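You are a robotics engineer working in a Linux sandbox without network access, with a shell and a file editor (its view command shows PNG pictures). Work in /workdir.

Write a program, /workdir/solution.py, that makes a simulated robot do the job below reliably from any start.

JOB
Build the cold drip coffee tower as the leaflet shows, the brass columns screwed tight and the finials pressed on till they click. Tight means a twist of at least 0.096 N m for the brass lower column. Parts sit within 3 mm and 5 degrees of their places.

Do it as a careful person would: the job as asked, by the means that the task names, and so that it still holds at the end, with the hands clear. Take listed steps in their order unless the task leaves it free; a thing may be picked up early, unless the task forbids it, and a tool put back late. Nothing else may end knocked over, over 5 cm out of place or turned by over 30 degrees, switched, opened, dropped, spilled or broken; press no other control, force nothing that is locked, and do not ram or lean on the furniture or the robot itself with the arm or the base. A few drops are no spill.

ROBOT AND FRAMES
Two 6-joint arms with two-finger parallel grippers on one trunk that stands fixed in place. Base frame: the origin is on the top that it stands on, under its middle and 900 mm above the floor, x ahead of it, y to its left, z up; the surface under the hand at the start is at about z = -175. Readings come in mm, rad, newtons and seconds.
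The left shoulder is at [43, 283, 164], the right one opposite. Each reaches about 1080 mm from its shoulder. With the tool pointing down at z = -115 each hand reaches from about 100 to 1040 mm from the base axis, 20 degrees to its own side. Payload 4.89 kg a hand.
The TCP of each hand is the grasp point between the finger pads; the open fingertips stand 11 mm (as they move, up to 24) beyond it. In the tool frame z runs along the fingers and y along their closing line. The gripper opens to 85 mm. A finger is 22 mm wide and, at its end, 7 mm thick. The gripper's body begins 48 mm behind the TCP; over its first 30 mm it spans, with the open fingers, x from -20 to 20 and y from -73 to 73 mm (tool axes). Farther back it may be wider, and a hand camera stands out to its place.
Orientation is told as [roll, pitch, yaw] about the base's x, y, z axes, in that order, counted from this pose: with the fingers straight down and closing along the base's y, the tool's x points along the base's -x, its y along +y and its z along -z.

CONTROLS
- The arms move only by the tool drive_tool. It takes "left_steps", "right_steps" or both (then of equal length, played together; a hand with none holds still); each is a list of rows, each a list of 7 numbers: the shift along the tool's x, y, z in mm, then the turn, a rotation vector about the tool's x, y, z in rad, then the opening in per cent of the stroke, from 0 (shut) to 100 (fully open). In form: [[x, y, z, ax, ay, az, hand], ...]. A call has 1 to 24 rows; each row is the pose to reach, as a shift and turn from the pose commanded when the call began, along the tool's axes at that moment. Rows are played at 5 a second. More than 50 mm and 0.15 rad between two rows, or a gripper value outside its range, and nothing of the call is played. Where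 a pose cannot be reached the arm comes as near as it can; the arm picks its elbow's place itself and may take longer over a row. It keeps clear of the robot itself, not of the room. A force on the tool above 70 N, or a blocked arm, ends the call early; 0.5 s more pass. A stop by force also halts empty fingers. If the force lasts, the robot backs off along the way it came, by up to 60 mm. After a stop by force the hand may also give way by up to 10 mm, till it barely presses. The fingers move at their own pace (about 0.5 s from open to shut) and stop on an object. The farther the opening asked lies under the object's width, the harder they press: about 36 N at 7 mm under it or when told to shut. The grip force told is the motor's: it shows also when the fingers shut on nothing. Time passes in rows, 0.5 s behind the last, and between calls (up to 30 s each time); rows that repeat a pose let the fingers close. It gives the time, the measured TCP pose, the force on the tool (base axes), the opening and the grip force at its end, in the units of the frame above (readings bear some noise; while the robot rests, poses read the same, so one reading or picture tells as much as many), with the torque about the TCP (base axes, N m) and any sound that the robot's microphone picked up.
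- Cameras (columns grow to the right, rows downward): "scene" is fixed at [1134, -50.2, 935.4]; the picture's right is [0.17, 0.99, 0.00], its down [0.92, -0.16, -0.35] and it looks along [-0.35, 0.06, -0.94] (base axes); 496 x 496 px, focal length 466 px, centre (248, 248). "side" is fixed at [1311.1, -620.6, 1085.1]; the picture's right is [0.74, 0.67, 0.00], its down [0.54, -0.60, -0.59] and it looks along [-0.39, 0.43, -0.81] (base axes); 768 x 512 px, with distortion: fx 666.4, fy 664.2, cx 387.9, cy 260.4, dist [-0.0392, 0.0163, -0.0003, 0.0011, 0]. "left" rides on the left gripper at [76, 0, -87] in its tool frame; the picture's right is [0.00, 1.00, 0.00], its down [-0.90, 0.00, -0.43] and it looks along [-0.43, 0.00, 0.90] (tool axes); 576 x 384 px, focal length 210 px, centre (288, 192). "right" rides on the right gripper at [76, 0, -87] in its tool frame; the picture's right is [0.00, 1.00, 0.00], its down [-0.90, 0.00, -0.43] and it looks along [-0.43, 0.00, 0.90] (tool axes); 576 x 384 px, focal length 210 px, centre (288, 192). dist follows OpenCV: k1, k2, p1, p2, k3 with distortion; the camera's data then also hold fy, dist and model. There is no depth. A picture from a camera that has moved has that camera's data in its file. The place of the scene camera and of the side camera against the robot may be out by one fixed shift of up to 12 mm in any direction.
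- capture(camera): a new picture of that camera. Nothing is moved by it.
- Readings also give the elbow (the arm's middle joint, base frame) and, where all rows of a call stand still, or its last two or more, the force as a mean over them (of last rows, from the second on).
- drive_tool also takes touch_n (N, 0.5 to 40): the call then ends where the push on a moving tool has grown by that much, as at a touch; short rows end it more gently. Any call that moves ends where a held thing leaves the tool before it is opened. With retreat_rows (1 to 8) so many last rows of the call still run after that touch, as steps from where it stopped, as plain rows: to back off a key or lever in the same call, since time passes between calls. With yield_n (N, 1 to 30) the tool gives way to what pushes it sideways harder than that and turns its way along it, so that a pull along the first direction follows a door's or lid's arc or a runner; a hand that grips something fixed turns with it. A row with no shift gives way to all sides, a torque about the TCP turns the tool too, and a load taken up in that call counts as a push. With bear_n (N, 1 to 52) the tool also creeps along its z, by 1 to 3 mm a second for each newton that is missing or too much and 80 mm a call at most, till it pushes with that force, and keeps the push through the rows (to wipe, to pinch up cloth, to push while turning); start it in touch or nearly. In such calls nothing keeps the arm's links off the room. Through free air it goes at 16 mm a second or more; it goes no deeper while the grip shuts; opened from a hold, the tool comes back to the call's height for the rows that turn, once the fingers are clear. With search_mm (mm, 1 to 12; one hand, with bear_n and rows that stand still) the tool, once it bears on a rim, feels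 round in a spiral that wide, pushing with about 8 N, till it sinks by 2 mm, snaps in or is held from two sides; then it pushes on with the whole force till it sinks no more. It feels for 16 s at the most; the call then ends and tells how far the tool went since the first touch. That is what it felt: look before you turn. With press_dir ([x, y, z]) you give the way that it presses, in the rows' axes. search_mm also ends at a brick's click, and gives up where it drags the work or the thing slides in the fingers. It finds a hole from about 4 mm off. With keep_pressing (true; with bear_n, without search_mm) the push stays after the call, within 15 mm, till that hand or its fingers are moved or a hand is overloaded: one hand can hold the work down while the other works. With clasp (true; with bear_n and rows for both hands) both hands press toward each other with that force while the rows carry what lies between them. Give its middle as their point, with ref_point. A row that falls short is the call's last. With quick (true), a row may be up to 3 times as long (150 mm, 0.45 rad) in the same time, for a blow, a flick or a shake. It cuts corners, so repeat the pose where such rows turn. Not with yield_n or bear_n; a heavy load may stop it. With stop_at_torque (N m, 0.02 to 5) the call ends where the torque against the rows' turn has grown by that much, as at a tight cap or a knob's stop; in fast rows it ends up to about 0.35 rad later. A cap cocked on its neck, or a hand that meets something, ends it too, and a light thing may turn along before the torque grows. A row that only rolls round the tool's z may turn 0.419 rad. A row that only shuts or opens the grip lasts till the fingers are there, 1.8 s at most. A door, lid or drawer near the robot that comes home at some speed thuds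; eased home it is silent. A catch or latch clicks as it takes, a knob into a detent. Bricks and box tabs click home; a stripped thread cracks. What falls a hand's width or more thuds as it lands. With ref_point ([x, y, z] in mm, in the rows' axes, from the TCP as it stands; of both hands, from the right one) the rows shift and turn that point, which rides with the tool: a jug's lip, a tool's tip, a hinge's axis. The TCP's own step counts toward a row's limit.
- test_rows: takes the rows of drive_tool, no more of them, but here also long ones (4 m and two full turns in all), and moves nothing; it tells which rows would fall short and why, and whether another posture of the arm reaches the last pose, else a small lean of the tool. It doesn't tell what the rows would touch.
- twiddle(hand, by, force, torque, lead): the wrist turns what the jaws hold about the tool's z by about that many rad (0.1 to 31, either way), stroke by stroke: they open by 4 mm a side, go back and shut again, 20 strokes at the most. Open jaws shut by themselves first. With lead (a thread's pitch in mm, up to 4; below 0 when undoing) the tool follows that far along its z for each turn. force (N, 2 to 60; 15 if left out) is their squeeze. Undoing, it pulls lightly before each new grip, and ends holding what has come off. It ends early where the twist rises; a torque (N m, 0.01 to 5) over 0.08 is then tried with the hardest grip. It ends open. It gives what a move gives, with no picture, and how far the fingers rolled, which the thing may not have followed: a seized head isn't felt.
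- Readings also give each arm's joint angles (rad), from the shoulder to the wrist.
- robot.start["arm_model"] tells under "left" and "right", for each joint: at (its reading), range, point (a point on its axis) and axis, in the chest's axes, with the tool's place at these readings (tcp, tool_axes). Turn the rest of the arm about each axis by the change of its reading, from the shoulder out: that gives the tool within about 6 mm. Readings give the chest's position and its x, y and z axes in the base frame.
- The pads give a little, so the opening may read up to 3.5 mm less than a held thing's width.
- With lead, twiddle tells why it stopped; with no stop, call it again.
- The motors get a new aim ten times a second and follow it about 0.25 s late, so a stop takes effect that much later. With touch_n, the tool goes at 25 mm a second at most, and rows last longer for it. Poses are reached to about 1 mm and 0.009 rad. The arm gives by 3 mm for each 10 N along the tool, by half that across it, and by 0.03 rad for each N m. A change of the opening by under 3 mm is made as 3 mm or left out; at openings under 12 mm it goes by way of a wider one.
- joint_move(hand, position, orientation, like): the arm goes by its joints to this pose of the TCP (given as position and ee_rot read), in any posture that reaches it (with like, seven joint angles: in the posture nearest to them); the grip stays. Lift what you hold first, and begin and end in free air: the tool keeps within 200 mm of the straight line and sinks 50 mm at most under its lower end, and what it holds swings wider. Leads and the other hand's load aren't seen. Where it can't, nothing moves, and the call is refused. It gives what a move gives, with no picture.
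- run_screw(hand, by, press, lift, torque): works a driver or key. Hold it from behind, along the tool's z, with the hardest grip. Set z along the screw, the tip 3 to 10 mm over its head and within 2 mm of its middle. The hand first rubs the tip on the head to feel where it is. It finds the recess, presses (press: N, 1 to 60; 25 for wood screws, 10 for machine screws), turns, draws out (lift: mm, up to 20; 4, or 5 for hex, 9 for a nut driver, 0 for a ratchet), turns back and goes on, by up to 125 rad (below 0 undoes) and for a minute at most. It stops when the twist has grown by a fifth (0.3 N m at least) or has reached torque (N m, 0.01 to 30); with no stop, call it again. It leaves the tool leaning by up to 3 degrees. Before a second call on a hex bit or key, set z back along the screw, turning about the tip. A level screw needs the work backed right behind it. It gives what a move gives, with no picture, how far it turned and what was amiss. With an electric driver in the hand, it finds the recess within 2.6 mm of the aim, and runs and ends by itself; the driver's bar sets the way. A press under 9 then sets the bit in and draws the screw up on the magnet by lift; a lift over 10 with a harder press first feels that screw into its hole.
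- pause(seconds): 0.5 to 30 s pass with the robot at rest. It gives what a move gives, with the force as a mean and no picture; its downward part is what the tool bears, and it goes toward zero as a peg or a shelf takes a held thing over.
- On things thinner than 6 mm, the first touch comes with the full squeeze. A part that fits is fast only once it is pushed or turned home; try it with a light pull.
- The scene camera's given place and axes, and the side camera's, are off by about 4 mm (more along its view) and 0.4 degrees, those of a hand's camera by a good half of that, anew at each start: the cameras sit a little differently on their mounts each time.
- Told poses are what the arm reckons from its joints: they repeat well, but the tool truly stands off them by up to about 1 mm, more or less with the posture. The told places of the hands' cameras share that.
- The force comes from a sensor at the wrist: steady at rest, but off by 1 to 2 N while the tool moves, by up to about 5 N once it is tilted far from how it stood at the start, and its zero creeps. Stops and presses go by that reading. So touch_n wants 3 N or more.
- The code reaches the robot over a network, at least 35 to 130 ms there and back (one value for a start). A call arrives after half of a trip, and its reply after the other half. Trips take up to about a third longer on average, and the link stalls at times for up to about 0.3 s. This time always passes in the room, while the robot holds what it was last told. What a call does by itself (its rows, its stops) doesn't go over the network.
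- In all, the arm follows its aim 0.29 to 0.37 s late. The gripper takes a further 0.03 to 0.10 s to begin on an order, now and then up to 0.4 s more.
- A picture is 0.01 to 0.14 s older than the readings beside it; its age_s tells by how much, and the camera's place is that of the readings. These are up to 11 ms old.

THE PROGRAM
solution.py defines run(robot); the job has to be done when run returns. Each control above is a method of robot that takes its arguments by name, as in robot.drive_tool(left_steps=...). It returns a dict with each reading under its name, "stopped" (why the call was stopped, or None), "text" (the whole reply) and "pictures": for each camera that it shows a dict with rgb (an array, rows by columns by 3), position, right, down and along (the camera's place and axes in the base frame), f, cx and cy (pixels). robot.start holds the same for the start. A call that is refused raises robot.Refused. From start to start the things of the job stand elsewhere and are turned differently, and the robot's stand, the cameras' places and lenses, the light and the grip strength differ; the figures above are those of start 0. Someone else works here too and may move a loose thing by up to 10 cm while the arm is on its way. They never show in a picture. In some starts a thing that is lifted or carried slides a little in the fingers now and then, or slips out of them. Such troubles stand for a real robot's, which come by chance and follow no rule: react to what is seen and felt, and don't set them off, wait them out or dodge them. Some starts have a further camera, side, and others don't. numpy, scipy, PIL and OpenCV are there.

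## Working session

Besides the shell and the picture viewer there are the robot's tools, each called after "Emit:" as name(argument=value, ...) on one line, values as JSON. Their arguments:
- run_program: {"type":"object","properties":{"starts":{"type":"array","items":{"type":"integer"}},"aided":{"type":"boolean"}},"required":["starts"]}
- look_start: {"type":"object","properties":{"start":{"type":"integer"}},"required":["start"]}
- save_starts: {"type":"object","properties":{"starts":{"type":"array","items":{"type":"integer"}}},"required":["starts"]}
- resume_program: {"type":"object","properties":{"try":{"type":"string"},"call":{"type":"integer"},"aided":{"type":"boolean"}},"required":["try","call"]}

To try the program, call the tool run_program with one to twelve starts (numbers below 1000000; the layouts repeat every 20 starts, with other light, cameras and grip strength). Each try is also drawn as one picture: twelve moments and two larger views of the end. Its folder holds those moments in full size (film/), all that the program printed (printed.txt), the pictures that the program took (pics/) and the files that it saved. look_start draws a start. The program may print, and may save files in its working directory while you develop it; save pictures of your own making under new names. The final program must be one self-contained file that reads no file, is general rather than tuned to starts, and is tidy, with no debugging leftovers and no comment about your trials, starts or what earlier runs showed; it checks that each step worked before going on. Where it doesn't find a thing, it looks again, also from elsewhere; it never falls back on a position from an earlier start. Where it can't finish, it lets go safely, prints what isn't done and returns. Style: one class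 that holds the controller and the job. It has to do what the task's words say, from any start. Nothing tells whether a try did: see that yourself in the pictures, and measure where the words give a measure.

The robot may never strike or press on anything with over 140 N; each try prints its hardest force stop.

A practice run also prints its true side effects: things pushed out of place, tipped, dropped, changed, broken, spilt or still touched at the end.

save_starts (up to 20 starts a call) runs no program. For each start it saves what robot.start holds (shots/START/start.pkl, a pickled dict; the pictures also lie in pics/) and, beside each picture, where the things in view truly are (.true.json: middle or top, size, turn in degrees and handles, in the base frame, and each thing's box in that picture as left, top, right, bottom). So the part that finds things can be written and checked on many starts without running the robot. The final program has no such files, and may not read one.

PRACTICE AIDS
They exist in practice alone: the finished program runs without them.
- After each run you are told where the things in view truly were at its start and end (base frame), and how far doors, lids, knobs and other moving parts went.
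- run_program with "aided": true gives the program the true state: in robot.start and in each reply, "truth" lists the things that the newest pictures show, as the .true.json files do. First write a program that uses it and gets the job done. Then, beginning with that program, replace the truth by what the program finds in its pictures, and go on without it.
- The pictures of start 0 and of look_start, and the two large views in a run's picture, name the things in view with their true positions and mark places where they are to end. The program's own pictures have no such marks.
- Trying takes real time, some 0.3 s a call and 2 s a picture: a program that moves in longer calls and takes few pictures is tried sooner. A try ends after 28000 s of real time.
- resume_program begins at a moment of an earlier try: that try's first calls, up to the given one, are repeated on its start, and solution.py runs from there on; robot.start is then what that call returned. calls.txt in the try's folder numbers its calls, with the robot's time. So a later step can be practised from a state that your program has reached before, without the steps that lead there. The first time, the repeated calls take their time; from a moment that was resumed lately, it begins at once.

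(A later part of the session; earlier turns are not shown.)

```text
  held [-0.1 -0.1 67.7] was [-0.1 -0.1 67.1] tilt [-0.   0.2  0. ] 0.96 px 0.13
  tower [0.1 1.  0. ] 0.001 0.74
  part shelf [714.3 -72.4  28.7] [ 0.5 -0. ] 0.937 0.72
  touch True [ 0.3 -0.2 -0. ] [0.0, 1.1, 0.9]
  open 69.7
      pic #358
  tower [ 0.  -0.2  0. ] -0.003 0.8
  part chamber [714.3 -72.6  23.2] [-0.  0.] -0.003 0.89
--- step 18 call 358 t 771.6 real 1481 cpu 19
      pic #360
pick valve [ 810.6  128.9 -170.3] 0.86 yaw 0.0 clear 77.6
  width 11.5
      pic #364
  held [-0.  -0.1 53.5] was [-0.1  0.  53.5] tilt [0.  0.2 0. ] 0.95 px 0.09
place valve None 11.5 yaw 0.0 clear 52.0
      pic #367
  held [ 0.1 -0.1 53.4] was [-0.  -0.1 53.5] tilt [-0.   0.4  0. ] 0.86 px 0.12
  tower [0.1 0.  0. ] -0.001 0.77
  part chamber [714.4 -72.6  23.2] [-0.  0.] -0.004 0.98
  touch True [-0.4  0.5  0.3] [-0.4, 0.4, 1.5]
  open 16.3
      pic #375
  tower [ 0. -0.  0.] 0.001 0.75
  part valve [714.9 -72.5  40.7] [0.5 0.1] 0.001 0.86
--- step 19 call 375 t 797.3 real 1526 cpu 20
      pic #378
pick lid [ 819.9 -255.1 -170.3] 0.77 yaw 0.0 clear 19.3
  width 17.9
      pic #382
  held [-0.2 -0.1 37.9] was [-0.1  0.  37.9] tilt [ 0. -0.  0.] 0.85 px 0.12
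place lid None 17.9 yaw 0.0 clear 71.0
      pic #385
  held [-0.4 -0.1 38.4] was [-0.2 -0.1 37.9] tilt [-0. -0.  0.] 0.83 px 0.22
  tower [-0.4 -0.5  0. ] -0.003 0.79
  part chamber [714.4 -73.1  23.2] [0.4 0. ] -0.005 0.98
  touch True [ 0.5 -0.1 -0.7] [-0.2, 0.3, 1.9]
  open 28.3
      pic #392
  tower [-0.4 -0.1  0. ] 0.001 0.78
  part lid [713.4 -73.2  87.2] [-0.6 -0. ] 0.001 0.73
--- end call 393 real 1573 Fri Jan  1 20:50:19 2027 Fri Jan  1 21:16:32 2027

start 13: the program ran to its end; ended at 70 s after 42 calls; force stops 0; side effects: none; picture: runs/010_start13/film.png
truly, at the start (base frame, mm): coffee tower base middle [768.0, -15.0, -159.0], turned -166.0 degrees; small coffee carafe middle [636.0, 390.0, -138.0], turned 85.0 degrees; carafe funnel middle [750.0, -380.0, -161.0], turned 90.0 degrees; black upper column middle [675.0, -375.0, -122.0], turned 90.0 degrees; black upper column middle [675.0, -290.0, -122.0], turned 90.0 degrees; black upper column middle [675.0, -205.0, -122.0], turned 90.0 degrees; walnut tower shelf middle [639.0, 249.0, -155.0], turned 85.0 degrees; walnut tower shelf middle [792.0, 346.0, -155.0], turned 85.0 degrees; amber grounds cup middle [710.0, 384.0, -141.0], turned 85.0 degrees; white filter disc middle [820.0, -375.0, -155.0], turned 90.0 degrees; steel drip spreader middle [820.0, -290.0, -159.0], turned 90.0 degrees; blue water chamber middle [766.0, 208.0, -136.0], turned 85.0 degrees; red drip valve middle [839.0, 202.0, -149.0], turned 85.0 degrees; walnut chamber lid middle [820.0, -205.0, -158.0], turned 90.0 degrees; brass lower column middle [605.0, -375.0, -113.0], turned 90.0 degrees; brass lower column middle [605.0, -290.0, -113.0], turned 90.0 degrees
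truly, at the end (base frame, mm): coffee tower base middle [768.0, -15.0, -159.0], turned -166.0 degrees; small coffee carafe middle [636.0, 390.0, -138.0], turned 85.0 degrees; carafe funnel middle [750.0, -380.0, -161.0], turned 90.0 degrees; black upper column middle [675.0, -375.0, -122.0], turned 90.0 degrees; black upper column middle [675.0, -290.0, -122.0], turned 90.0 degrees; black upper column middle [675.0, -205.0, -122.0], turned 90.0 degrees; walnut tower shelf middle [639.0, 249.0, -155.0], turned 85.0 degrees; walnut tower shelf middle [792.0, 346.0, -155.0], turned 85.0 degrees; amber grounds cup middle [710.0, 384.0, -141.0], turned 85.0 degrees; white filter disc middle [820.0, -375.0, -155.0], turned 90.0 degrees; steel drip spreader middle [820.0, -290.0, -159.0], turned 90.0 degrees; blue water chamber middle [766.0, 208.0, -136.0], turned 85.0 degrees; red drip valve middle [839.0, 202.0, -149.0], turned 85.0 degrees; walnut chamber lid middle [820.0, -205.0, -158.0], turned 90.0 degrees; brass lower column middle [605.0, -375.0, -113.0], turned 90.0 degrees; brass lower column middle [605.0, -290.0, -113.0], turned 90.0 degrees
      pic #3
      pic #5
      pic #7
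      pic #9
      pic #11
right calibrated [-1.6460e+00  1.6930e-01  9.7870e-01 -3.3000e-03 -1.5000e-03  1.7000e-03
 -1.4272e+00 -7.3770e-01  8.7270e-01  1.0000e-04] 0.8233190271816881
      pic #14
      pic #16
      pic #18
      pic #20
      pic #22
left calibrated [ 1.3425e+00 -3.7510e-01 -7.2481e+00 -1.2000e-03  1.6000e-03  5.3000e-03
 -6.2720e-01 -1.2664e+00  1.0294e+00  7.9000e-03] 0.5844972067039106
      pic #24
      pic #26
      pic #28
      pic #30
      pic #32
left calibrated [ 8.7970e-01  6.0960e-01 -6.7854e+00 -1.5000e-03 -1.0000e-04 -3.9000e-03
 -5.7550e-01 -1.1849e+00  2.3887e+00 -2.8000e-03] 0.507703081232493
      pic #34
      pic #36
      pic #38
      pic #40
      pic #42
left calibrated [-6.4530e-01 -9.2510e-01 -7.6422e+00 -5.3000e-03 -6.0000e-04  5.7000e-03
 -2.2058e+00 -2.9135e+00  3.8320e-01  5.4000e-03] 0.6559665038381018
Traceback (most recent call last):
  File "solution.py", line 1045, in run
    b.build()
    ~~~~~~~^^
  File "solution.py", line 1001, in build
    self.calibrate(hand)
    ~~~~~~~~~~~~~~^^^^^^
  File "solution.py", line 718, in calibrate
    raise RuntimeError("the base could not be measured")
RuntimeError: the base could not be measured
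--- end call 42 real 114 Fri Jan  1 20:51:11 2027 Fri Jan  1 20:53:05 2027

start 14: the program ran to its end; ended at 820 s after 393 calls; force stops 0; side effects: none; picture: runs/010_start14/film.png
truly, at the start (base frame, mm): coffee tower base middle [665.0, 1.0, -159.0], turned 44.0 degrees; small coffee carafe middle [645.0, 391.0, -138.0], turned 86.0 degrees; carafe funnel middle [743.0, -308.0, -161.0], turned -84.0 degrees; black upper column middle [675.0, -375.0, -122.0], turned 90.0 degrees; black upper column middle [675.0, -290.0, -122.0], turned 90.0 degrees; black upper column middle [675.0, -205.0, -122.0], turned 90.0 degrees; walnut tower shelf middle [649.0, 250.0, -155.0], turned 86.0 degrees; walnut tower shelf middle [802.0, 349.0, -155.0], turned 86.0 degrees; amber grounds cup middle [719.0, 386.0, -141.0], turned 86.0 degrees; white filter disc middle [820.0, -375.0, -155.0], turned 90.0 degrees; steel drip spreader middle [820.0, -290.0, -159.0], turned 90.0 degrees; blue water chamber middle [776.0, 211.0, -136.0], turned 86.0 degrees; red drip valve middle [849.0, 205.0, -149.0], turned 86.0 degrees; walnut chamber lid middle [820.0, -205.0, -158.0], turned 90.0 degrees; brass lower column middle [605.0, -375.0, -113.0], turned 90.0 degrees; brass lower column middle [605.0, -290.0, -113.0], turned 90.0 degrees
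truly, at the end (base frame, mm): coffee tower base middle [664.0, 1.0, -159.0], turned 44.0 degrees; small coffee carafe middle [664.0, 2.0, -122.0], turned 101.0 degrees; carafe funnel middle [664.0, 2.0, -88.0], turned -18.0 degrees; black upper column middle [723.0, 15.0, -3.0], turned 104.0 degrees; black upper column middle [647.0, -56.0, -3.0], turned 89.0 degrees; black upper column middle [623.0, 44.0, -3.0], turned 83.0 degrees; walnut tower shelf middle [654.0, 13.0, -56.0], turned 44.0 degrees; walnut tower shelf middle [653.0, 13.0, 32.0], turned 43.0 degrees; amber grounds cup middle [665.0, 2.0, -36.0], turned 86.0 degrees; white filter disc middle [666.0, 3.0, -32.0], turned 90.0 degrees; steel drip spreader middle [664.0, 2.0, -1.0], turned 90.0 degrees; blue water chamber middle [664.0, 2.0, 57.0], turned 86.0 degrees; red drip valve middle [664.0, 3.0, 62.0], turned 85.0 degrees; walnut chamber lid middle [663.0, 2.0, 99.0], turned 90.0 degrees; brass lower column middle [723.0, 15.0, -97.0], turned 95.0 degrees; brass lower column middle [647.0, -57.0, -97.0], turned 95.0 degrees
-0.5 -15. ] [ 0.002 -0.002 -0.008] [0.3, -0.9, 25.8] snap
     press [ 0.5  0.3 -1.4] [ -2.1  -0.4 -17.5] [ 0.002 -0.003 -0.009] [-0.3, -1.3, 29.7] snap
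     press [ 0.4  0.3 -1.4] [ -2.6  -0.7 -20. ] [-0.003 -0.004 -0.009] [-0.2, -1.1, 34.5] snap
     press [ 0.3  0.1 -1.5] [ -3.   -1.  -22.5] [-0.002 -0.004 -0.009] [0.2, -0.6, 38.2] snap
     press [ 0.3 -0.1 -1.5] [ -3.3  -1.1 -25. ] [ 0.002 -0.004  0.   ] [-0.2, -1.1, 41.9] snap
  top [ 0.2 -0.3 -1.2]
NO CLICK
      pic #341
  tower [-0.4 -0.3  0. ] -0.0 0.64
  part finial [722.5  15.8  37. ] [0.6 0.1] -0.0 0.84
--- step 17 call 341 t 736.9 real 1433 cpu 17
      pic #344
pick chamber [ 776.1  211.3 -170. ] 0.86 yaw 0.0 clear 62.8
  width 58.0
      pic #348
  held [-0.1  0.2 67.7] was [ 0.1  0.  67.7] tilt [-0.  -0.1 -0. ] 0.91 px 0.37
place chamber None 58.0 yaw 0.0 clear 69.4
      pic #351
  held [-0.1  0.3 68.2] was [-0.1  0.2 67.7] tilt [-0.   0.2 -0. ] 0.93 px 0.14
  tower [-0.  -0.3  0. ] -0.003 0.8
  part shelf [663.9   1.6  29. ] [-0.3  0.2] 0.232 0.84
  touch True [ 0.5 -0.  -0.5] [0.6, 0.9, 1.1]
  open 69.5
      pic #358
  tower [-0.3 -0.   0. ] 0.003 0.67
  part chamber [662.9   1.8  23.5] [-0.7  0.2] 0.003 0.95
--- step 18 call 358 t 763.8 real 1478 cpu 18
      pic #360
pick valve [ 848.6  205.6 -170. ] 0.81 yaw 0.0 clear 144.3
  width 12.1
      pic #364
  held [ 0.1  0.  53.6] was [ 0.2  0.  53.6] tilt [-0.   0.2 -0. ] 0.74 px 0.13
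place valve None 12.1 yaw 0.0 clear 52.5
      pic #367
  held [ 0.3  0.1 53.1] was [ 0.1  0.  53.6] tilt [-0.   0.6 -0. ] 0.78 px 0.35
  tower [0.2 0.2 0. ] -0.002 0.82
  part chamber [663.1   2.1  23.5] [-0.1  0.1] 0.002 1.0
  touch True [-0.4 -0.7 -0.3] [0.1, 0.7, 1.3]
  open 16.3
      pic #375
  tower [-0.1  0.3  0. ] 0.0 0.75
  part valve [663.    3.4  41. ] [0.  0.9] 0.0 0.75
--- step 19 call 375 t 789.9 real 1521 cpu 19
      pic #378
pick lid [ 820.2 -204.4 -170. ] 0.81 yaw 0.0 clear 17.6
  width 18.0
      pic #382
  held [ 0.5  0.2 37.7] was [ 0.5  0.  37.7] tilt [0.  0.1 0. ] 0.94 px 0.26
place lid None 18.0 yaw 0.0 clear 70.3
      pic #385
  held [ 0.1  0.2 38.5] was [ 0.5  0.2 37.7] tilt [-0.   0.2  0. ] 0.76 px 0.32
  tower [ 0.4 -0.   0. ] 0.003 0.73
  part chamber [663.6   2.6  23.5] [0.2 0.2] 0.006 0.96
  touch True [ 0.  -0.6 -0.7] [0.4, -0.6, 1.4]
  open 28.4
      pic #392
  tower [-0.2  0.   0. ] -0.0 0.74
  part lid [663.2   2.8  87.5] [-0.2  0.2] -0.0 0.84
--- end call 393 real 1568 Fri Jan  1 20:49:26 2027 Fri Jan  1 21:15:33 2027
```

```bash
cd /workdir; ls; ls dev runs; wc -l dev/*.py solution.py; cat dev/p1_shapes.py
```

```text
dev
ex1.py
ex2.py
ex3.py
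ex4.py
geo.py
lib0.py
pics
rect.py
runs
shots
solution.py
start0
v
view.py
dev:
base.pkl
devfoot.py
dims.py
dims2.py
dims3.py
mk.sh
mock.py
off.py
p1_old.txt
p1_shapes.py
p2_vision.py
p3_old.txt
p3_robot.py
t2.py
t_detect.py
t_held.py

runs:
002_start0
003_start0
004_start0
005_start0
006_start0
007_start0
008_start0
009_start1
009_start2
010_start10
010_start11
010_start12
010_start13
010_start14
010_start3
010_start4
010_start5
010_start6
010_start7
010_start8
010_start9
    36 dev/devfoot.py
    92 dev/dims.py
    48 dev/dims2.py
    51 dev/dims3.py
    38 dev/mock.py
    25 dev/off.py
   251 dev/p1_shapes.py
   210 dev/p2_vision.py
   548 dev/p3_robot.py
    17 dev/t2.py
    19 dev/t_detect.py
    26 dev/t_held.py
  1049 solution.py
  2410 total
"""Builds the cold drip coffee tower, step by step as its leaflet shows.

Parts are found by fitting their known outlines to the hand cameras' pictures. Lengths are in
mm, angles in rad; a pose is a position p and a rotation matrix R in the robot's base frame.
"""
from types import SimpleNamespace as Record

import cv2
import numpy as np
from scipy.spatial.transform import Rotation

UP = np.array([0.0, 0.0, 1.0])
TOOL_DOWN = np.diag([-1.0, 1.0, -1.0])
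TABLE_Z = -175.0
TRAY_FLOOR = 4.0
COLUMN_CIRCLE = 60.0
THIRD = 2 * np.pi / 3


# ---------------------------------------------------------------- geometry

def turn(rotvec):
    return Rotation.from_rotvec(rotvec).as_matrix()


def spin(angle):
    return turn(angle * UP)


def heading(R):
    return np.arctan2(R[1, 0], R[0, 0])


def wrap(angle, period=2 * np.pi):
    return (angle + period / 2) % period - period / 2


def radial(angle):
    return np.stack([np.cos(angle), np.sin(angle), np.zeros_like(angle)], axis=-1)


def arc(centre, r, start=0.0, end=2 * np.pi):
    """Points and tangents of a level arc."""
    n = int(np.clip(r * (end - start) / 2.5, 10, 56))
    angles = start + (end - start) * (np.arange(n) + 0.5) / n
    return np.asarray(centre) + r * radial(angles), radial(angles + np.pi / 2)


def line(a, b):
    """Points and tangents of a straight edge."""
    a, b = np.asarray(a, float), np.asarray(b, float)
    length = np.linalg.norm(b - a)
    n = max(3, int(length / 3))
    return a + (b - a) * (np.arange(n)[:, None] + 0.5) / n, np.tile((b - a) / length, (n, 1))


def grid(*axes):
    return np.stack(np.meshgrid(*axes, indexing="ij"), axis=-1).reshape(-1, len(axes))


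# ---------------------------------------------------------------- the parts

def lathe(section, rims=(), at=(0, 0, 0), sides=True):
    """A turned solid: its (radius, height) section and the corners of it that show as rims."""
    section = np.array(section, float)
    radius, top = section.max(axis=0)
    solid = np.zeros((int(4 * top) + 8, int(8 * radius) + 16), np.uint8)
    middle = solid.shape[1] // 2
    for side in (-1, 1):
        cv2.fillPoly(solid, [np.int32(np.round(section * [4 * side, 4] + [middle, 4]))], 1)
    solid = cv2.erode(solid, np.ones((5, 5), np.uint8))[:, middle:]
    walls = [(a, b) for a, b in zip(section, section[1:]) if sides and b[1] > a[1] + 4]
    return Record(section=section, rims=section[list(rims)], walls=walls, solid=solid > 0,
                  at=np.array(at, float), radius=radius, top=top)


def shape(pieces, colour, core, curves=(), period=None, rest=TRAY_FLOOR):
    """colour: HSV bounds of the points in core; period: the turn after which it looks the same;
    rest: how high over the table its underside waits."""
    return Record(pieces=pieces, colour=colour, core=np.array(core, float), curves=list(curves),
                  period=period, rest=rest, height=max(s.at[2] + s.top for s in pieces),
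                  radius=max(np.hypot(*s.at[:2]) + s.radius for s in pieces))


def ring(r, z, n=10):
    return r * radial(np.arange(n) * 2 * np.pi / n) + z * UP


def stack(*heights):
    return np.outer(heights, UP)


def column_places():
    return COLUMN_CIRCLE * radial(THIRD * np.arange(3))


def column(shoulder, top, colour):
    section = [(0, 0), (8.8, 0), (8.8, shoulder), (4.7, shoulder), (4.7, top - 2), (3, top), (0, top)]
    return shape([lathe(section, (1, 2, 4))], colour, stack(*np.linspace(5, top - 8, 14)))


def base_shape():
    plate = lathe([(0, 0), (82, 0), (82, 18), (80, 20), (0, 20)], sides=False)
    collar = lathe([(30.3, 0), (36, 0), (36, 6), (32.3, 6)], (0, 1, 2, 3), (0, 0, 20))
    studs = [lathe([(0, 0), (3, 0), (3, 11), (2, 12), (0, 12)], (1, 2), at + 20 * UP)
             for at in column_places()]
    corners = [(-66.6, -25.1, 20.3), (-53.4, -25.1, 20.3), (-53.4, 25.1, 20.3), (-66.6, 25.1, 20.3)]
    label = [line(corners[i - 1], corners[i]) for i in range(4)]
    return shape([plate, collar] + studs, ((28, 55), (0.1, 0.6), (0.55, 1)), ring(34.2, 26, 16),
                 label, 2 * np.pi, 0.0)


def shelf_shape():
    pieces = [lathe([(18.7, 0), (41, 0), (41, 8), (18.7, 8)], (3,), sides=False)]
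    curves = []
    for k, at in enumerate(column_places()):
        angle, out, side = k * THIRD, at / COLUMN_CIRCLE, 13.4 * radial(k * THIRD + np.pi / 2)
        pieces.append(lathe([(5.4, 0), (13.4, 0), (13.4, 8), (5.4, 8)], (3,), at, False))
        pieces.append(lathe([(0, 0), (10, 0), (10, 8), (0, 8)], (), 44 * out, False))
        curves += [arc(at + 8 * UP, 13.4, angle - 1.5, angle + 1.5),
                   arc(8 * UP, 41, angle + 0.37, angle + THIRD - 0.37)]
        curves += [line(40 * out + s * side + 8 * UP, at + s * side + 8 * UP) for s in (-1, 1)]
    return shape(pieces, WALNUT, ring(30, 8, 12), curves, THIRD, TRAY_FLOOR + 12)


WALNUT = ((14, 34), (0.26, 0.62), (0.15, 0.85))
BRASS = ((33, 64), (0.42, 1), (0.2, 1))
SHAPES = {
    "base": base_shape(),
    "shelf": shelf_shape(),
    "brass column": column(95, 116, BRASS),
    "black column": column(80, 97, ((-180, 360), (0, 0.42), (0, 0.4))),
    "finial": shape(
        [lathe([(0, 0), (9.3, 0), (9.3, 15.7), (4.9, 20.3), (0, 20.3)], (1, 2, 3))],
        ((33, 64), (0.33, 1), (0.2, 1)), np.vstack([ring(6, 5, 5), ring(6, 14, 5)])),
    "carafe": shape(
        [lathe([(0, 0), (29.5, 0), (29.5, 37), (21, 55), (21, 65), (17.5, 65), (17.5, 55), (0, 55)],
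               (1, 4, 5))],
        ((-180, 360), (0, 0.3), (0.42, 1)), np.vstack([ring(19, 65), ring(12, 50, 5)])),
    "funnel": shape(
        [lathe([(0, 0), (15, 0), (16, 8), (23.5, 8), (23.5, 20), (20.4, 20), (5, 3), (0, 3)],
               (3, 4, 5))],
        ((212, 232), (0.48, 1), (0.15, 1)), np.vstack([ring(19, 18), ring(11, 12, 5)])),
    "cup": shape(
        [lathe([(0, 0), (17, 0), (17, 13.5), (26.6, 13.5), (27, 59), (24, 59), (24, 17.5), (0, 17.5)],
               (3, 4, 5))],
        ((16, 38), (0.47, 1), (0.25, 1)), np.vstack([ring(16, 22), ring(16, 42)])),
    "chamber": shape(
        [lathe([(0, 0), (17, 0), (17, 13.5), (29.5, 13.5), (29.5, 70), (26.5, 70), (26.5, 17.5), (0, 17.5)],
               (3, 4, 5))],
        ((198, 216), (0.26, 0.64), (0.3, 1)), np.vstack([ring(18, 22), ring(18, 50)])),
    "valve": shape(
        [lathe([(0, 0), (11, 0), (11, 11), (5.8, 11), (5.8, 42), (4.8, 43), (0, 43)], (1, 2, 4))],
        ((-15, 12), (0.4, 1), (0.2, 1)), np.vstack([ring(7, 7, 6), stack(16, 24, 32, 39)])),
    "filter": shape(
        [lathe([(0, 0), (21.5, 0), (23, 1.5), (23, 5), (6, 5), (6, 31), (5, 32), (0, 32)],
               (2, 3, 5))],
        ((-180, 360), (0, 0.13), (0.74, 1)), ring(16, 5, 12)),
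    "spreader": shape(
        [lathe([(0, 0), (23, 0), (23, 6), (27, 6), (27, 9), (7, 9), (7, 22), (6, 23), (0, 23)],
               (3, 4, 5, 6))],
        ((-180, 360), (0, 0.17), (0.3, 1)), np.vstack([ring(23.5, 9), ring(15, 9)])),
    "lid": shape(
        [lathe([(0, 0), (25.5, 0), (25.5, 6), (29.5, 6), (29.5, 11), (9, 11), (9, 24), (7.5, 25.5),
                (0, 25.5)], (3, 4, 5, 6))],
        WALNUT, np.vstack([ring(24, 11), ring(13, 11, 5)])),
}


def thing(kind, p, R=None):
    return Record(kind=kind, shape=SHAPES[kind], p=np.array(p, float),
                  R=np.eye(3) if R is None else R)


def moved(item, shift, R=None, about=None):
    """A copy of the thing, turned by R about a point (its own origin if none), then shifted."""
    R = np.eye(3) if R is None else R
    about = item.p if about is None else about
    return Record(**{**vars(item), "p": about + R @ (item.p - about) + shift, "R": R @ item.R})


def without(items, item):
    return [other for other in items if other is not item]


def behind(points, eye, piece):
    """Which of the points, given in the frame of the piece's part, it hides from the eye."""
    start = points - piece.at
    ray = eye - points
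    ray /= np.linalg.norm(ray, axis=1)[:, None]
    closest = (piece.top / 2 * UP - start)[:, None] @ ray[:, :, None]
    reach = np.hypot(piece.radius, piece.top / 2)
    near, far = np.maximum(closest[:, 0] - reach, 0.7), np.maximum(closest[:, 0] + reach, 0.7)
    path = start[:, None] + (near + (far - near) * np.linspace(0, 1, 40))[..., None] * ray[:, None]
    rows = np.clip(np.round(4 * path[..., 2]).astype(int) + 4, 0, piece.solid.shape[0] - 1)
    cols = np.minimum(np.round(4 * np.hypot(path[..., 0], path[..., 1])).astype(int),
                      piece.solid.shape[1] - 1)
    return piece.solid[rows, cols].any(axis=1)


def unhidden(points, eye, items):
    seen = np.ones(len(points), bool)
    for item in items:
        local, local_eye = (points - item.p) @ item.R, (eye - item.p) @ item.R
        for piece in item.shape.pieces:
            seen &= ~behind(local, local_eye, piece)
    return seen


def outline(item, eye, others=()):
    """Points and tangents of the thing's edges that can be seen from the eye."""
    curves = list(item.shape.curves)
    for piece in item.shape.pieces:
        curves += [arc(piece.at + z * UP, r) for r, z in piece.rims]
        x, y, z = (eye - item.p) @ item.R - piece.at
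        for (r0, z0), (r1, z1) in piece.walls:
            cos = (r0 + (z - z0) * (r1 - r0) / (z1 - z0)) / max(np.hypot(x, y), 1e-6)
            for side in (-1, 1) if abs(cos) < 1 else ():
                out = radial(np.arctan2(y, x) + side * np.arccos(cos))
                curves.append(line(piece.at + r0 * out + z0 * UP, piece.at + r1 * out + z1 * UP))
    points = np.vstack([c[0] for c in curves]) @ item.R.T + item.p
    tangents = np.vstack([c[1] for c in curves]) @ item.R.T
    seen = unhidden(points, eye, [item, *others])
    return points[seen], tangents[seen]


def merged(items, eye):
    """One rigid thing made of all the edges of the items that can be seen from the eye."""
    origin = items[0].p
    edges = [outline(item, eye, without(items, item)) for item in items]
    form = Record(pieces=[], curves=[(points - origin, tangents) for points, tangents in edges],
                  period=2 * np.pi)
    return Record(shape=form, p=origin, R=np.eye(3))


def finger_reach(opening):
    """How far the fingertips stand beyond the TCP at this opening."""
    return 24.2 - 57.15 + np.sqrt(57.15 ** 2 - (opening / 2 - 6) ** 2)


def finger_boxes(opening):
    """Boxes (low corner, high corner) in the tool's frame that hold the fingers and the palm."""
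    tip, half = finger_reach(opening), opening / 2
    boxes = [((-20, -73, -100), (20, 73, -48))]
    for low, high in (((-11.5, half, tip - 40), (11.5, half + 7, tip)),
                      ((-7.5, half, tip - 40), (7.5, half + 14, tip - 5)),
                      ((-19.5, min(half, 8), -60), (19.5, half + 14, tip - 38)),
                      ((-14, half, -60), (14, half + 40, tip - 43))):
        boxes += [(low, high), ((low[0], -high[1], low[2]), (high[0], -low[1], high[2]))]
    return np.array(boxes, float)
```

```bash
cd /workdir; cat dev/p2_vision.py
```

```text
# ---------------------------------------------------------------- pictures

def make_view(picture, mount=np.zeros(6)):
    """Prepares a picture for fitting; mount is the shift and turn of the camera in its own axes."""
    rgb = picture["rgb"].astype(np.float32) / 255
    left, _, right = np.linalg.svd(np.array([picture[k] for k in ("right", "down", "along")]))
    lab = cv2.cvtColor(rgb, cv2.COLOR_RGB2Lab)
    soft = cv2.GaussianBlur(lab, (0, 0), 0.7)
    du, dv = (cv2.Sobel(soft, cv2.CV_32F, i, 1 - i, scale=1 / 8) for i in (1, 0))
    uu, vv, uv = (du * du).sum(axis=2), (dv * dv).sum(axis=2), (du * dv).sum(axis=2)
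    hsv = cv2.cvtColor(cv2.GaussianBlur(rgb, (0, 0), 0.6), cv2.COLOR_RGB2HSV)
    hsv[..., 0] -= 360 * (hsv[..., 0] > 330)
    free = np.zeros(rgb.shape[:2], np.uint8)
    free[3:-3, 3:-3] = 1
    view = Record(told_eye=np.array(picture["position"], float), told_axes=left @ right,
                  f=picture["f"], centre=np.array([picture["cx"], picture["cy"]]) - 0.5,
                  lab=lab, hsv=hsv, free=free,
                  grain=np.dstack([uu - vv, 2 * uv]) / (uu + vv + 3.0)[..., None])
    return remounted(view, mount)


def remounted(view, mount):
    return Record(**{**vars(view), "eye": view.told_eye + mount[:3] @ view.told_axes,
                     "axes": turn(mount[3:]) @ view.told_axes})


def project(view, points):
    seen = (points - view.eye) @ view.axes.T
    return view.centre + view.f * seen[..., :2] / np.maximum(seen[..., 2:], 5.0)


def normals(view, points, tangents):
    step = project(view, points + 0.1 * tangents) - project(view, points)
    step /= np.linalg.norm(step, axis=-1, keepdims=True) + 1e-9
    return step[..., ::-1] * [1, -1]


def pixels(image, uv):
    cols = np.clip(np.rint(uv[..., 0]), 0, image.shape[1] - 1).astype(int)
    rows = np.clip(np.rint(uv[..., 1]), 0, image.shape[0] - 1).astype(int)
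    return image[rows, cols]


def cover(view, points):
    """Takes what lies behind the convex hull of the points out of the view."""
    hull = cv2.convexHull(np.int32(np.clip(project(view, points), -4000, 4000)))
    cv2.fillConvexPoly(view.free, hull, 0)
    cv2.polylines(view.free, [hull], True, 0, 3)


def coloured(view, kind):
    low, high = np.array(SHAPES[kind].colour, np.float32).T
    return ((view.hsv >= low) & (view.hsv <= high)).all(axis=2)


def edge_scores(view, points, tangents, shifts):
    """For each shift of an outline, how well the picture's edges run along it (up to 1)."""
    n = normals(view, points + shifts.mean(axis=0), tangents)
    wanted = np.column_stack([n[:, 0] ** 2 - n[:, 1] ** 2, 2 * n[:, 0] * n[:, 1]])
    uv = project(view, points + shifts[:, None])
    free = pixels(view.free, uv)
    agreement = (pixels(view.grain, uv) * wanted).sum(axis=2)
    return (agreement * free).sum(axis=1) / np.maximum(free.sum(axis=1), 0.5 * len(points) + 1)


def nearest_edges(view, uv, n, reach):
    """Where an edge crosses the normal of each outline pixel, and which of them have one."""
    steps = np.arange(-reach - 0.75, reach + 0.76, 0.25)
    profile = 0
    for aside in (-1, 0, 1):
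        at = uv[:, None] + steps[:, None] * n[:, None] + aside * (n[:, None, ::-1] * [1, -1])
        profile = profile + cv2.remap(view.lab, at.astype(np.float32), None, cv2.INTER_CUBIC) / 3
    slope, steps = np.linalg.norm(profile[:, 4:] - profile[:, :-4], axis=2), steps[3:-3]
    before, here, after = slope[:, :-2], slope[:, 1:-1], slope[:, 2:]
    merit = here * (here >= before) * (here > after) * np.exp(-0.5 * (steps / reach) ** 2)
    best = np.arange(len(uv)), merit.argmax(axis=1)
    bend = np.minimum(before[best] - 2 * here[best] + after[best], -1e-6)
    offset = steps[best[1]] + np.clip(0.125 * (before[best] - after[best]) / bend, -0.25, 0.25)
    return uv + offset[:, None] * n, merit[best] > 2.0


def solve(scene, spread, others=(), reaches=(3, 2, 1.5, 1.5)):
    """Fits outlines to edges. scene(x) lists (view, thing) pairs for the unknowns x, which are
    expected within spread of zero. Returns x and the share of the outline that met an edge."""
    spread = np.asarray(spread, float)
    x, share = np.zeros(len(spread)), 0.0
    for reach in reaches:
        matches, total = [], 0
        for view, item in scene(x):
            points, tangents = outline(item, view.eye, others)
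            seen = pixels(view.free, project(view, points)) > 0
            if seen.sum() < 12:
                return x, 0.0
            points, n = points[seen], normals(view, points[seen], tangents[seen])
            edges, found = nearest_edges(view, project(view, points), n, reach)
            matches.append(((points[found] - item.p) @ item.R, edges[found], n[found]))
            total += len(points)

        def misses(x):
            return np.concatenate([((project(view, local @ item.R.T + item.p) - edges) * n).sum(axis=1)
                                   for (view, item), (local, edges, n) in zip(scene(x), matches)])

        miss = misses(x)
        slopes = np.column_stack([misses(x + step) - miss for step in np.diag(spread / 100)]) * 100
        change = np.zeros(len(x))
        for _ in range(6):
            weight = 2.0 / (1 + ((miss + slopes @ change) / (0.25 * reach)) ** 2)
            change = -np.linalg.solve((slopes.T * weight) @ slopes + np.eye(len(x)),
                                      (slopes.T * weight) @ miss + x / spread)
        x = x + change * spread
        share = (np.abs(miss + slopes @ change) < 0.7).sum() / total
    return x, share


def settle(view, item, freedoms, others=()):
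    """Fits a thing's pose. freedoms: rows of (shift, rotation vector), each as long as expected."""
    freedoms = np.array(freedoms, float)

    def posed(x):
        return moved(item, x @ freedoms[:, :3], turn(x @ freedoms[:, 3:]))

    x, share = solve(lambda x: [(view, posed(x))], np.ones(len(freedoms)), others)
    return posed(x), share


def apart(view, item, other):
    """By how many pixels the outlines of two poses of a thing lie apart in the view."""
    points, tangents = outline(item, view.eye)
    steps = project(view, (points - item.p) @ item.R @ other.R.T + other.p) - project(view, points)
    across = np.abs((steps * normals(view, points, tangents)).sum(axis=1))
    return np.percentile(across * pixels(view.free, project(view, points)), 90)


def level_freedoms(item):
    rows = [(3, 0, 0, 0, 0, 0), (0, 3, 0, 0, 0, 0)]
    return rows + [(0, 0, 0, 0, 0, 0.05)] if item.shape.period else rows


def best_shift(view, item, shifts, angles=(0.0,), others=()):
    """The thing at that shift and turn where its outline meets most edges, and its score."""
    best, best_score = item, -1.0
    for angle in angles:
        turned = moved(item, 0, spin(angle))
        points, tangents = outline(turned, view.eye, others)
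        if len(points):
            scores = edge_scores(view, points, tangents, shifts)
            if scores.max() > best_score:
                best, best_score = moved(turned, shifts[scores.argmax()]), scores.max()
    return best, best_score


def level_shifts(reach, step):
    span = np.arange(-reach, reach + step / 2, step)
    return grid(span, span, [0.0])


def follow(view, item, reach, others=()):
    """Fits a standing thing near its last place. Returns it and the share of it that was met."""
    angles = np.arange(-2, 3) * 0.03 if item.shape.period else (0.0,)
    item = best_shift(view, item, level_shifts(reach, 1.0), angles, others)[0]
    return settle(view, item, level_freedoms(item), others)


def colour_share(view, item, shifts, mask):
    uv = project(view, item.shape.core @ item.R.T + item.p + shifts[:, None])
    free = pixels(view.free, uv)
    return (pixels(mask, uv) * free).sum(axis=1) / np.maximum(free.sum(axis=1), 0.6 * uv.shape[1])


def rated(view, item, others=()):
    """The thing fitted where it stands, with the trust that the picture gives it (0 to 1)."""
    item, share = settle(view, item, level_freedoms(item), others)
    still = np.zeros((1, 3))
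    colour = colour_share(view, item, still, coloured(view, item.kind))[0]
    score = best_shift(view, item, still, others=others)[1]
    item.trust = min(1.0, colour / 0.7) * np.sqrt(share * max(score, 0.0))
    return item


def track(view, item, reach=8.0, others=()):
    """Finds a standing thing again near its last place."""
    angles = np.arange(-2, 3) * 0.04 if item.shape.period else (0.0,)
    return rated(view, best_shift(view, item, level_shifts(reach, 1.0), angles, others)[0], others)


def detect(view, kind, table_z, centre, reach, most=4):
    """The likeliest places of standing things of a kind within reach of the centre, best first."""
    form, mask = SHAPES[kind], coloured(view, kind)
    tile, candidates = grid(np.arange(-24, 24, 2.0), np.arange(-24, 24, 2.0), [0.0]), []
    span = 48.0 * np.arange(-np.ceil(reach / 48), np.ceil(reach / 48) + 1)
    for middle in grid(centre[0] + span, centre[1] + span, [table_z + form.rest]):
        item = thing(kind, middle)
        colour = colour_share(view, item, tile, mask)
        shifts, colour = tile[colour > 0.55], colour[colour > 0.55]
        if len(shifts):
            points, tangents = outline(item, view.eye)
            if form.period:
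                round_part = np.linalg.norm((points - item.p)[:, :2], axis=1) < 41.5
                points, tangents = points[round_part], tangents[round_part]
            scores = edge_scores(view, points, tangents, shifts) * np.minimum(1, colour / 0.8)
            candidates += [(s, item.p + d) for s, d in zip(scores, shifts) if s > 0.2]
    found, tried = [], []
    for _, place in sorted(candidates, key=lambda c: -c[0]):
        if len(tried) < most and all(np.linalg.norm(place - q) > form.radius + 4 for q in tried):
            tried.append(place)
            angles = np.arange(0, form.period, 0.04) if form.period else (0.0,)
            found.append(rated(view, best_shift(view, thing(kind, place), level_shifts(2, 1.0), angles)[0]))
    return sorted(found, key=lambda item: -item.trust)
```

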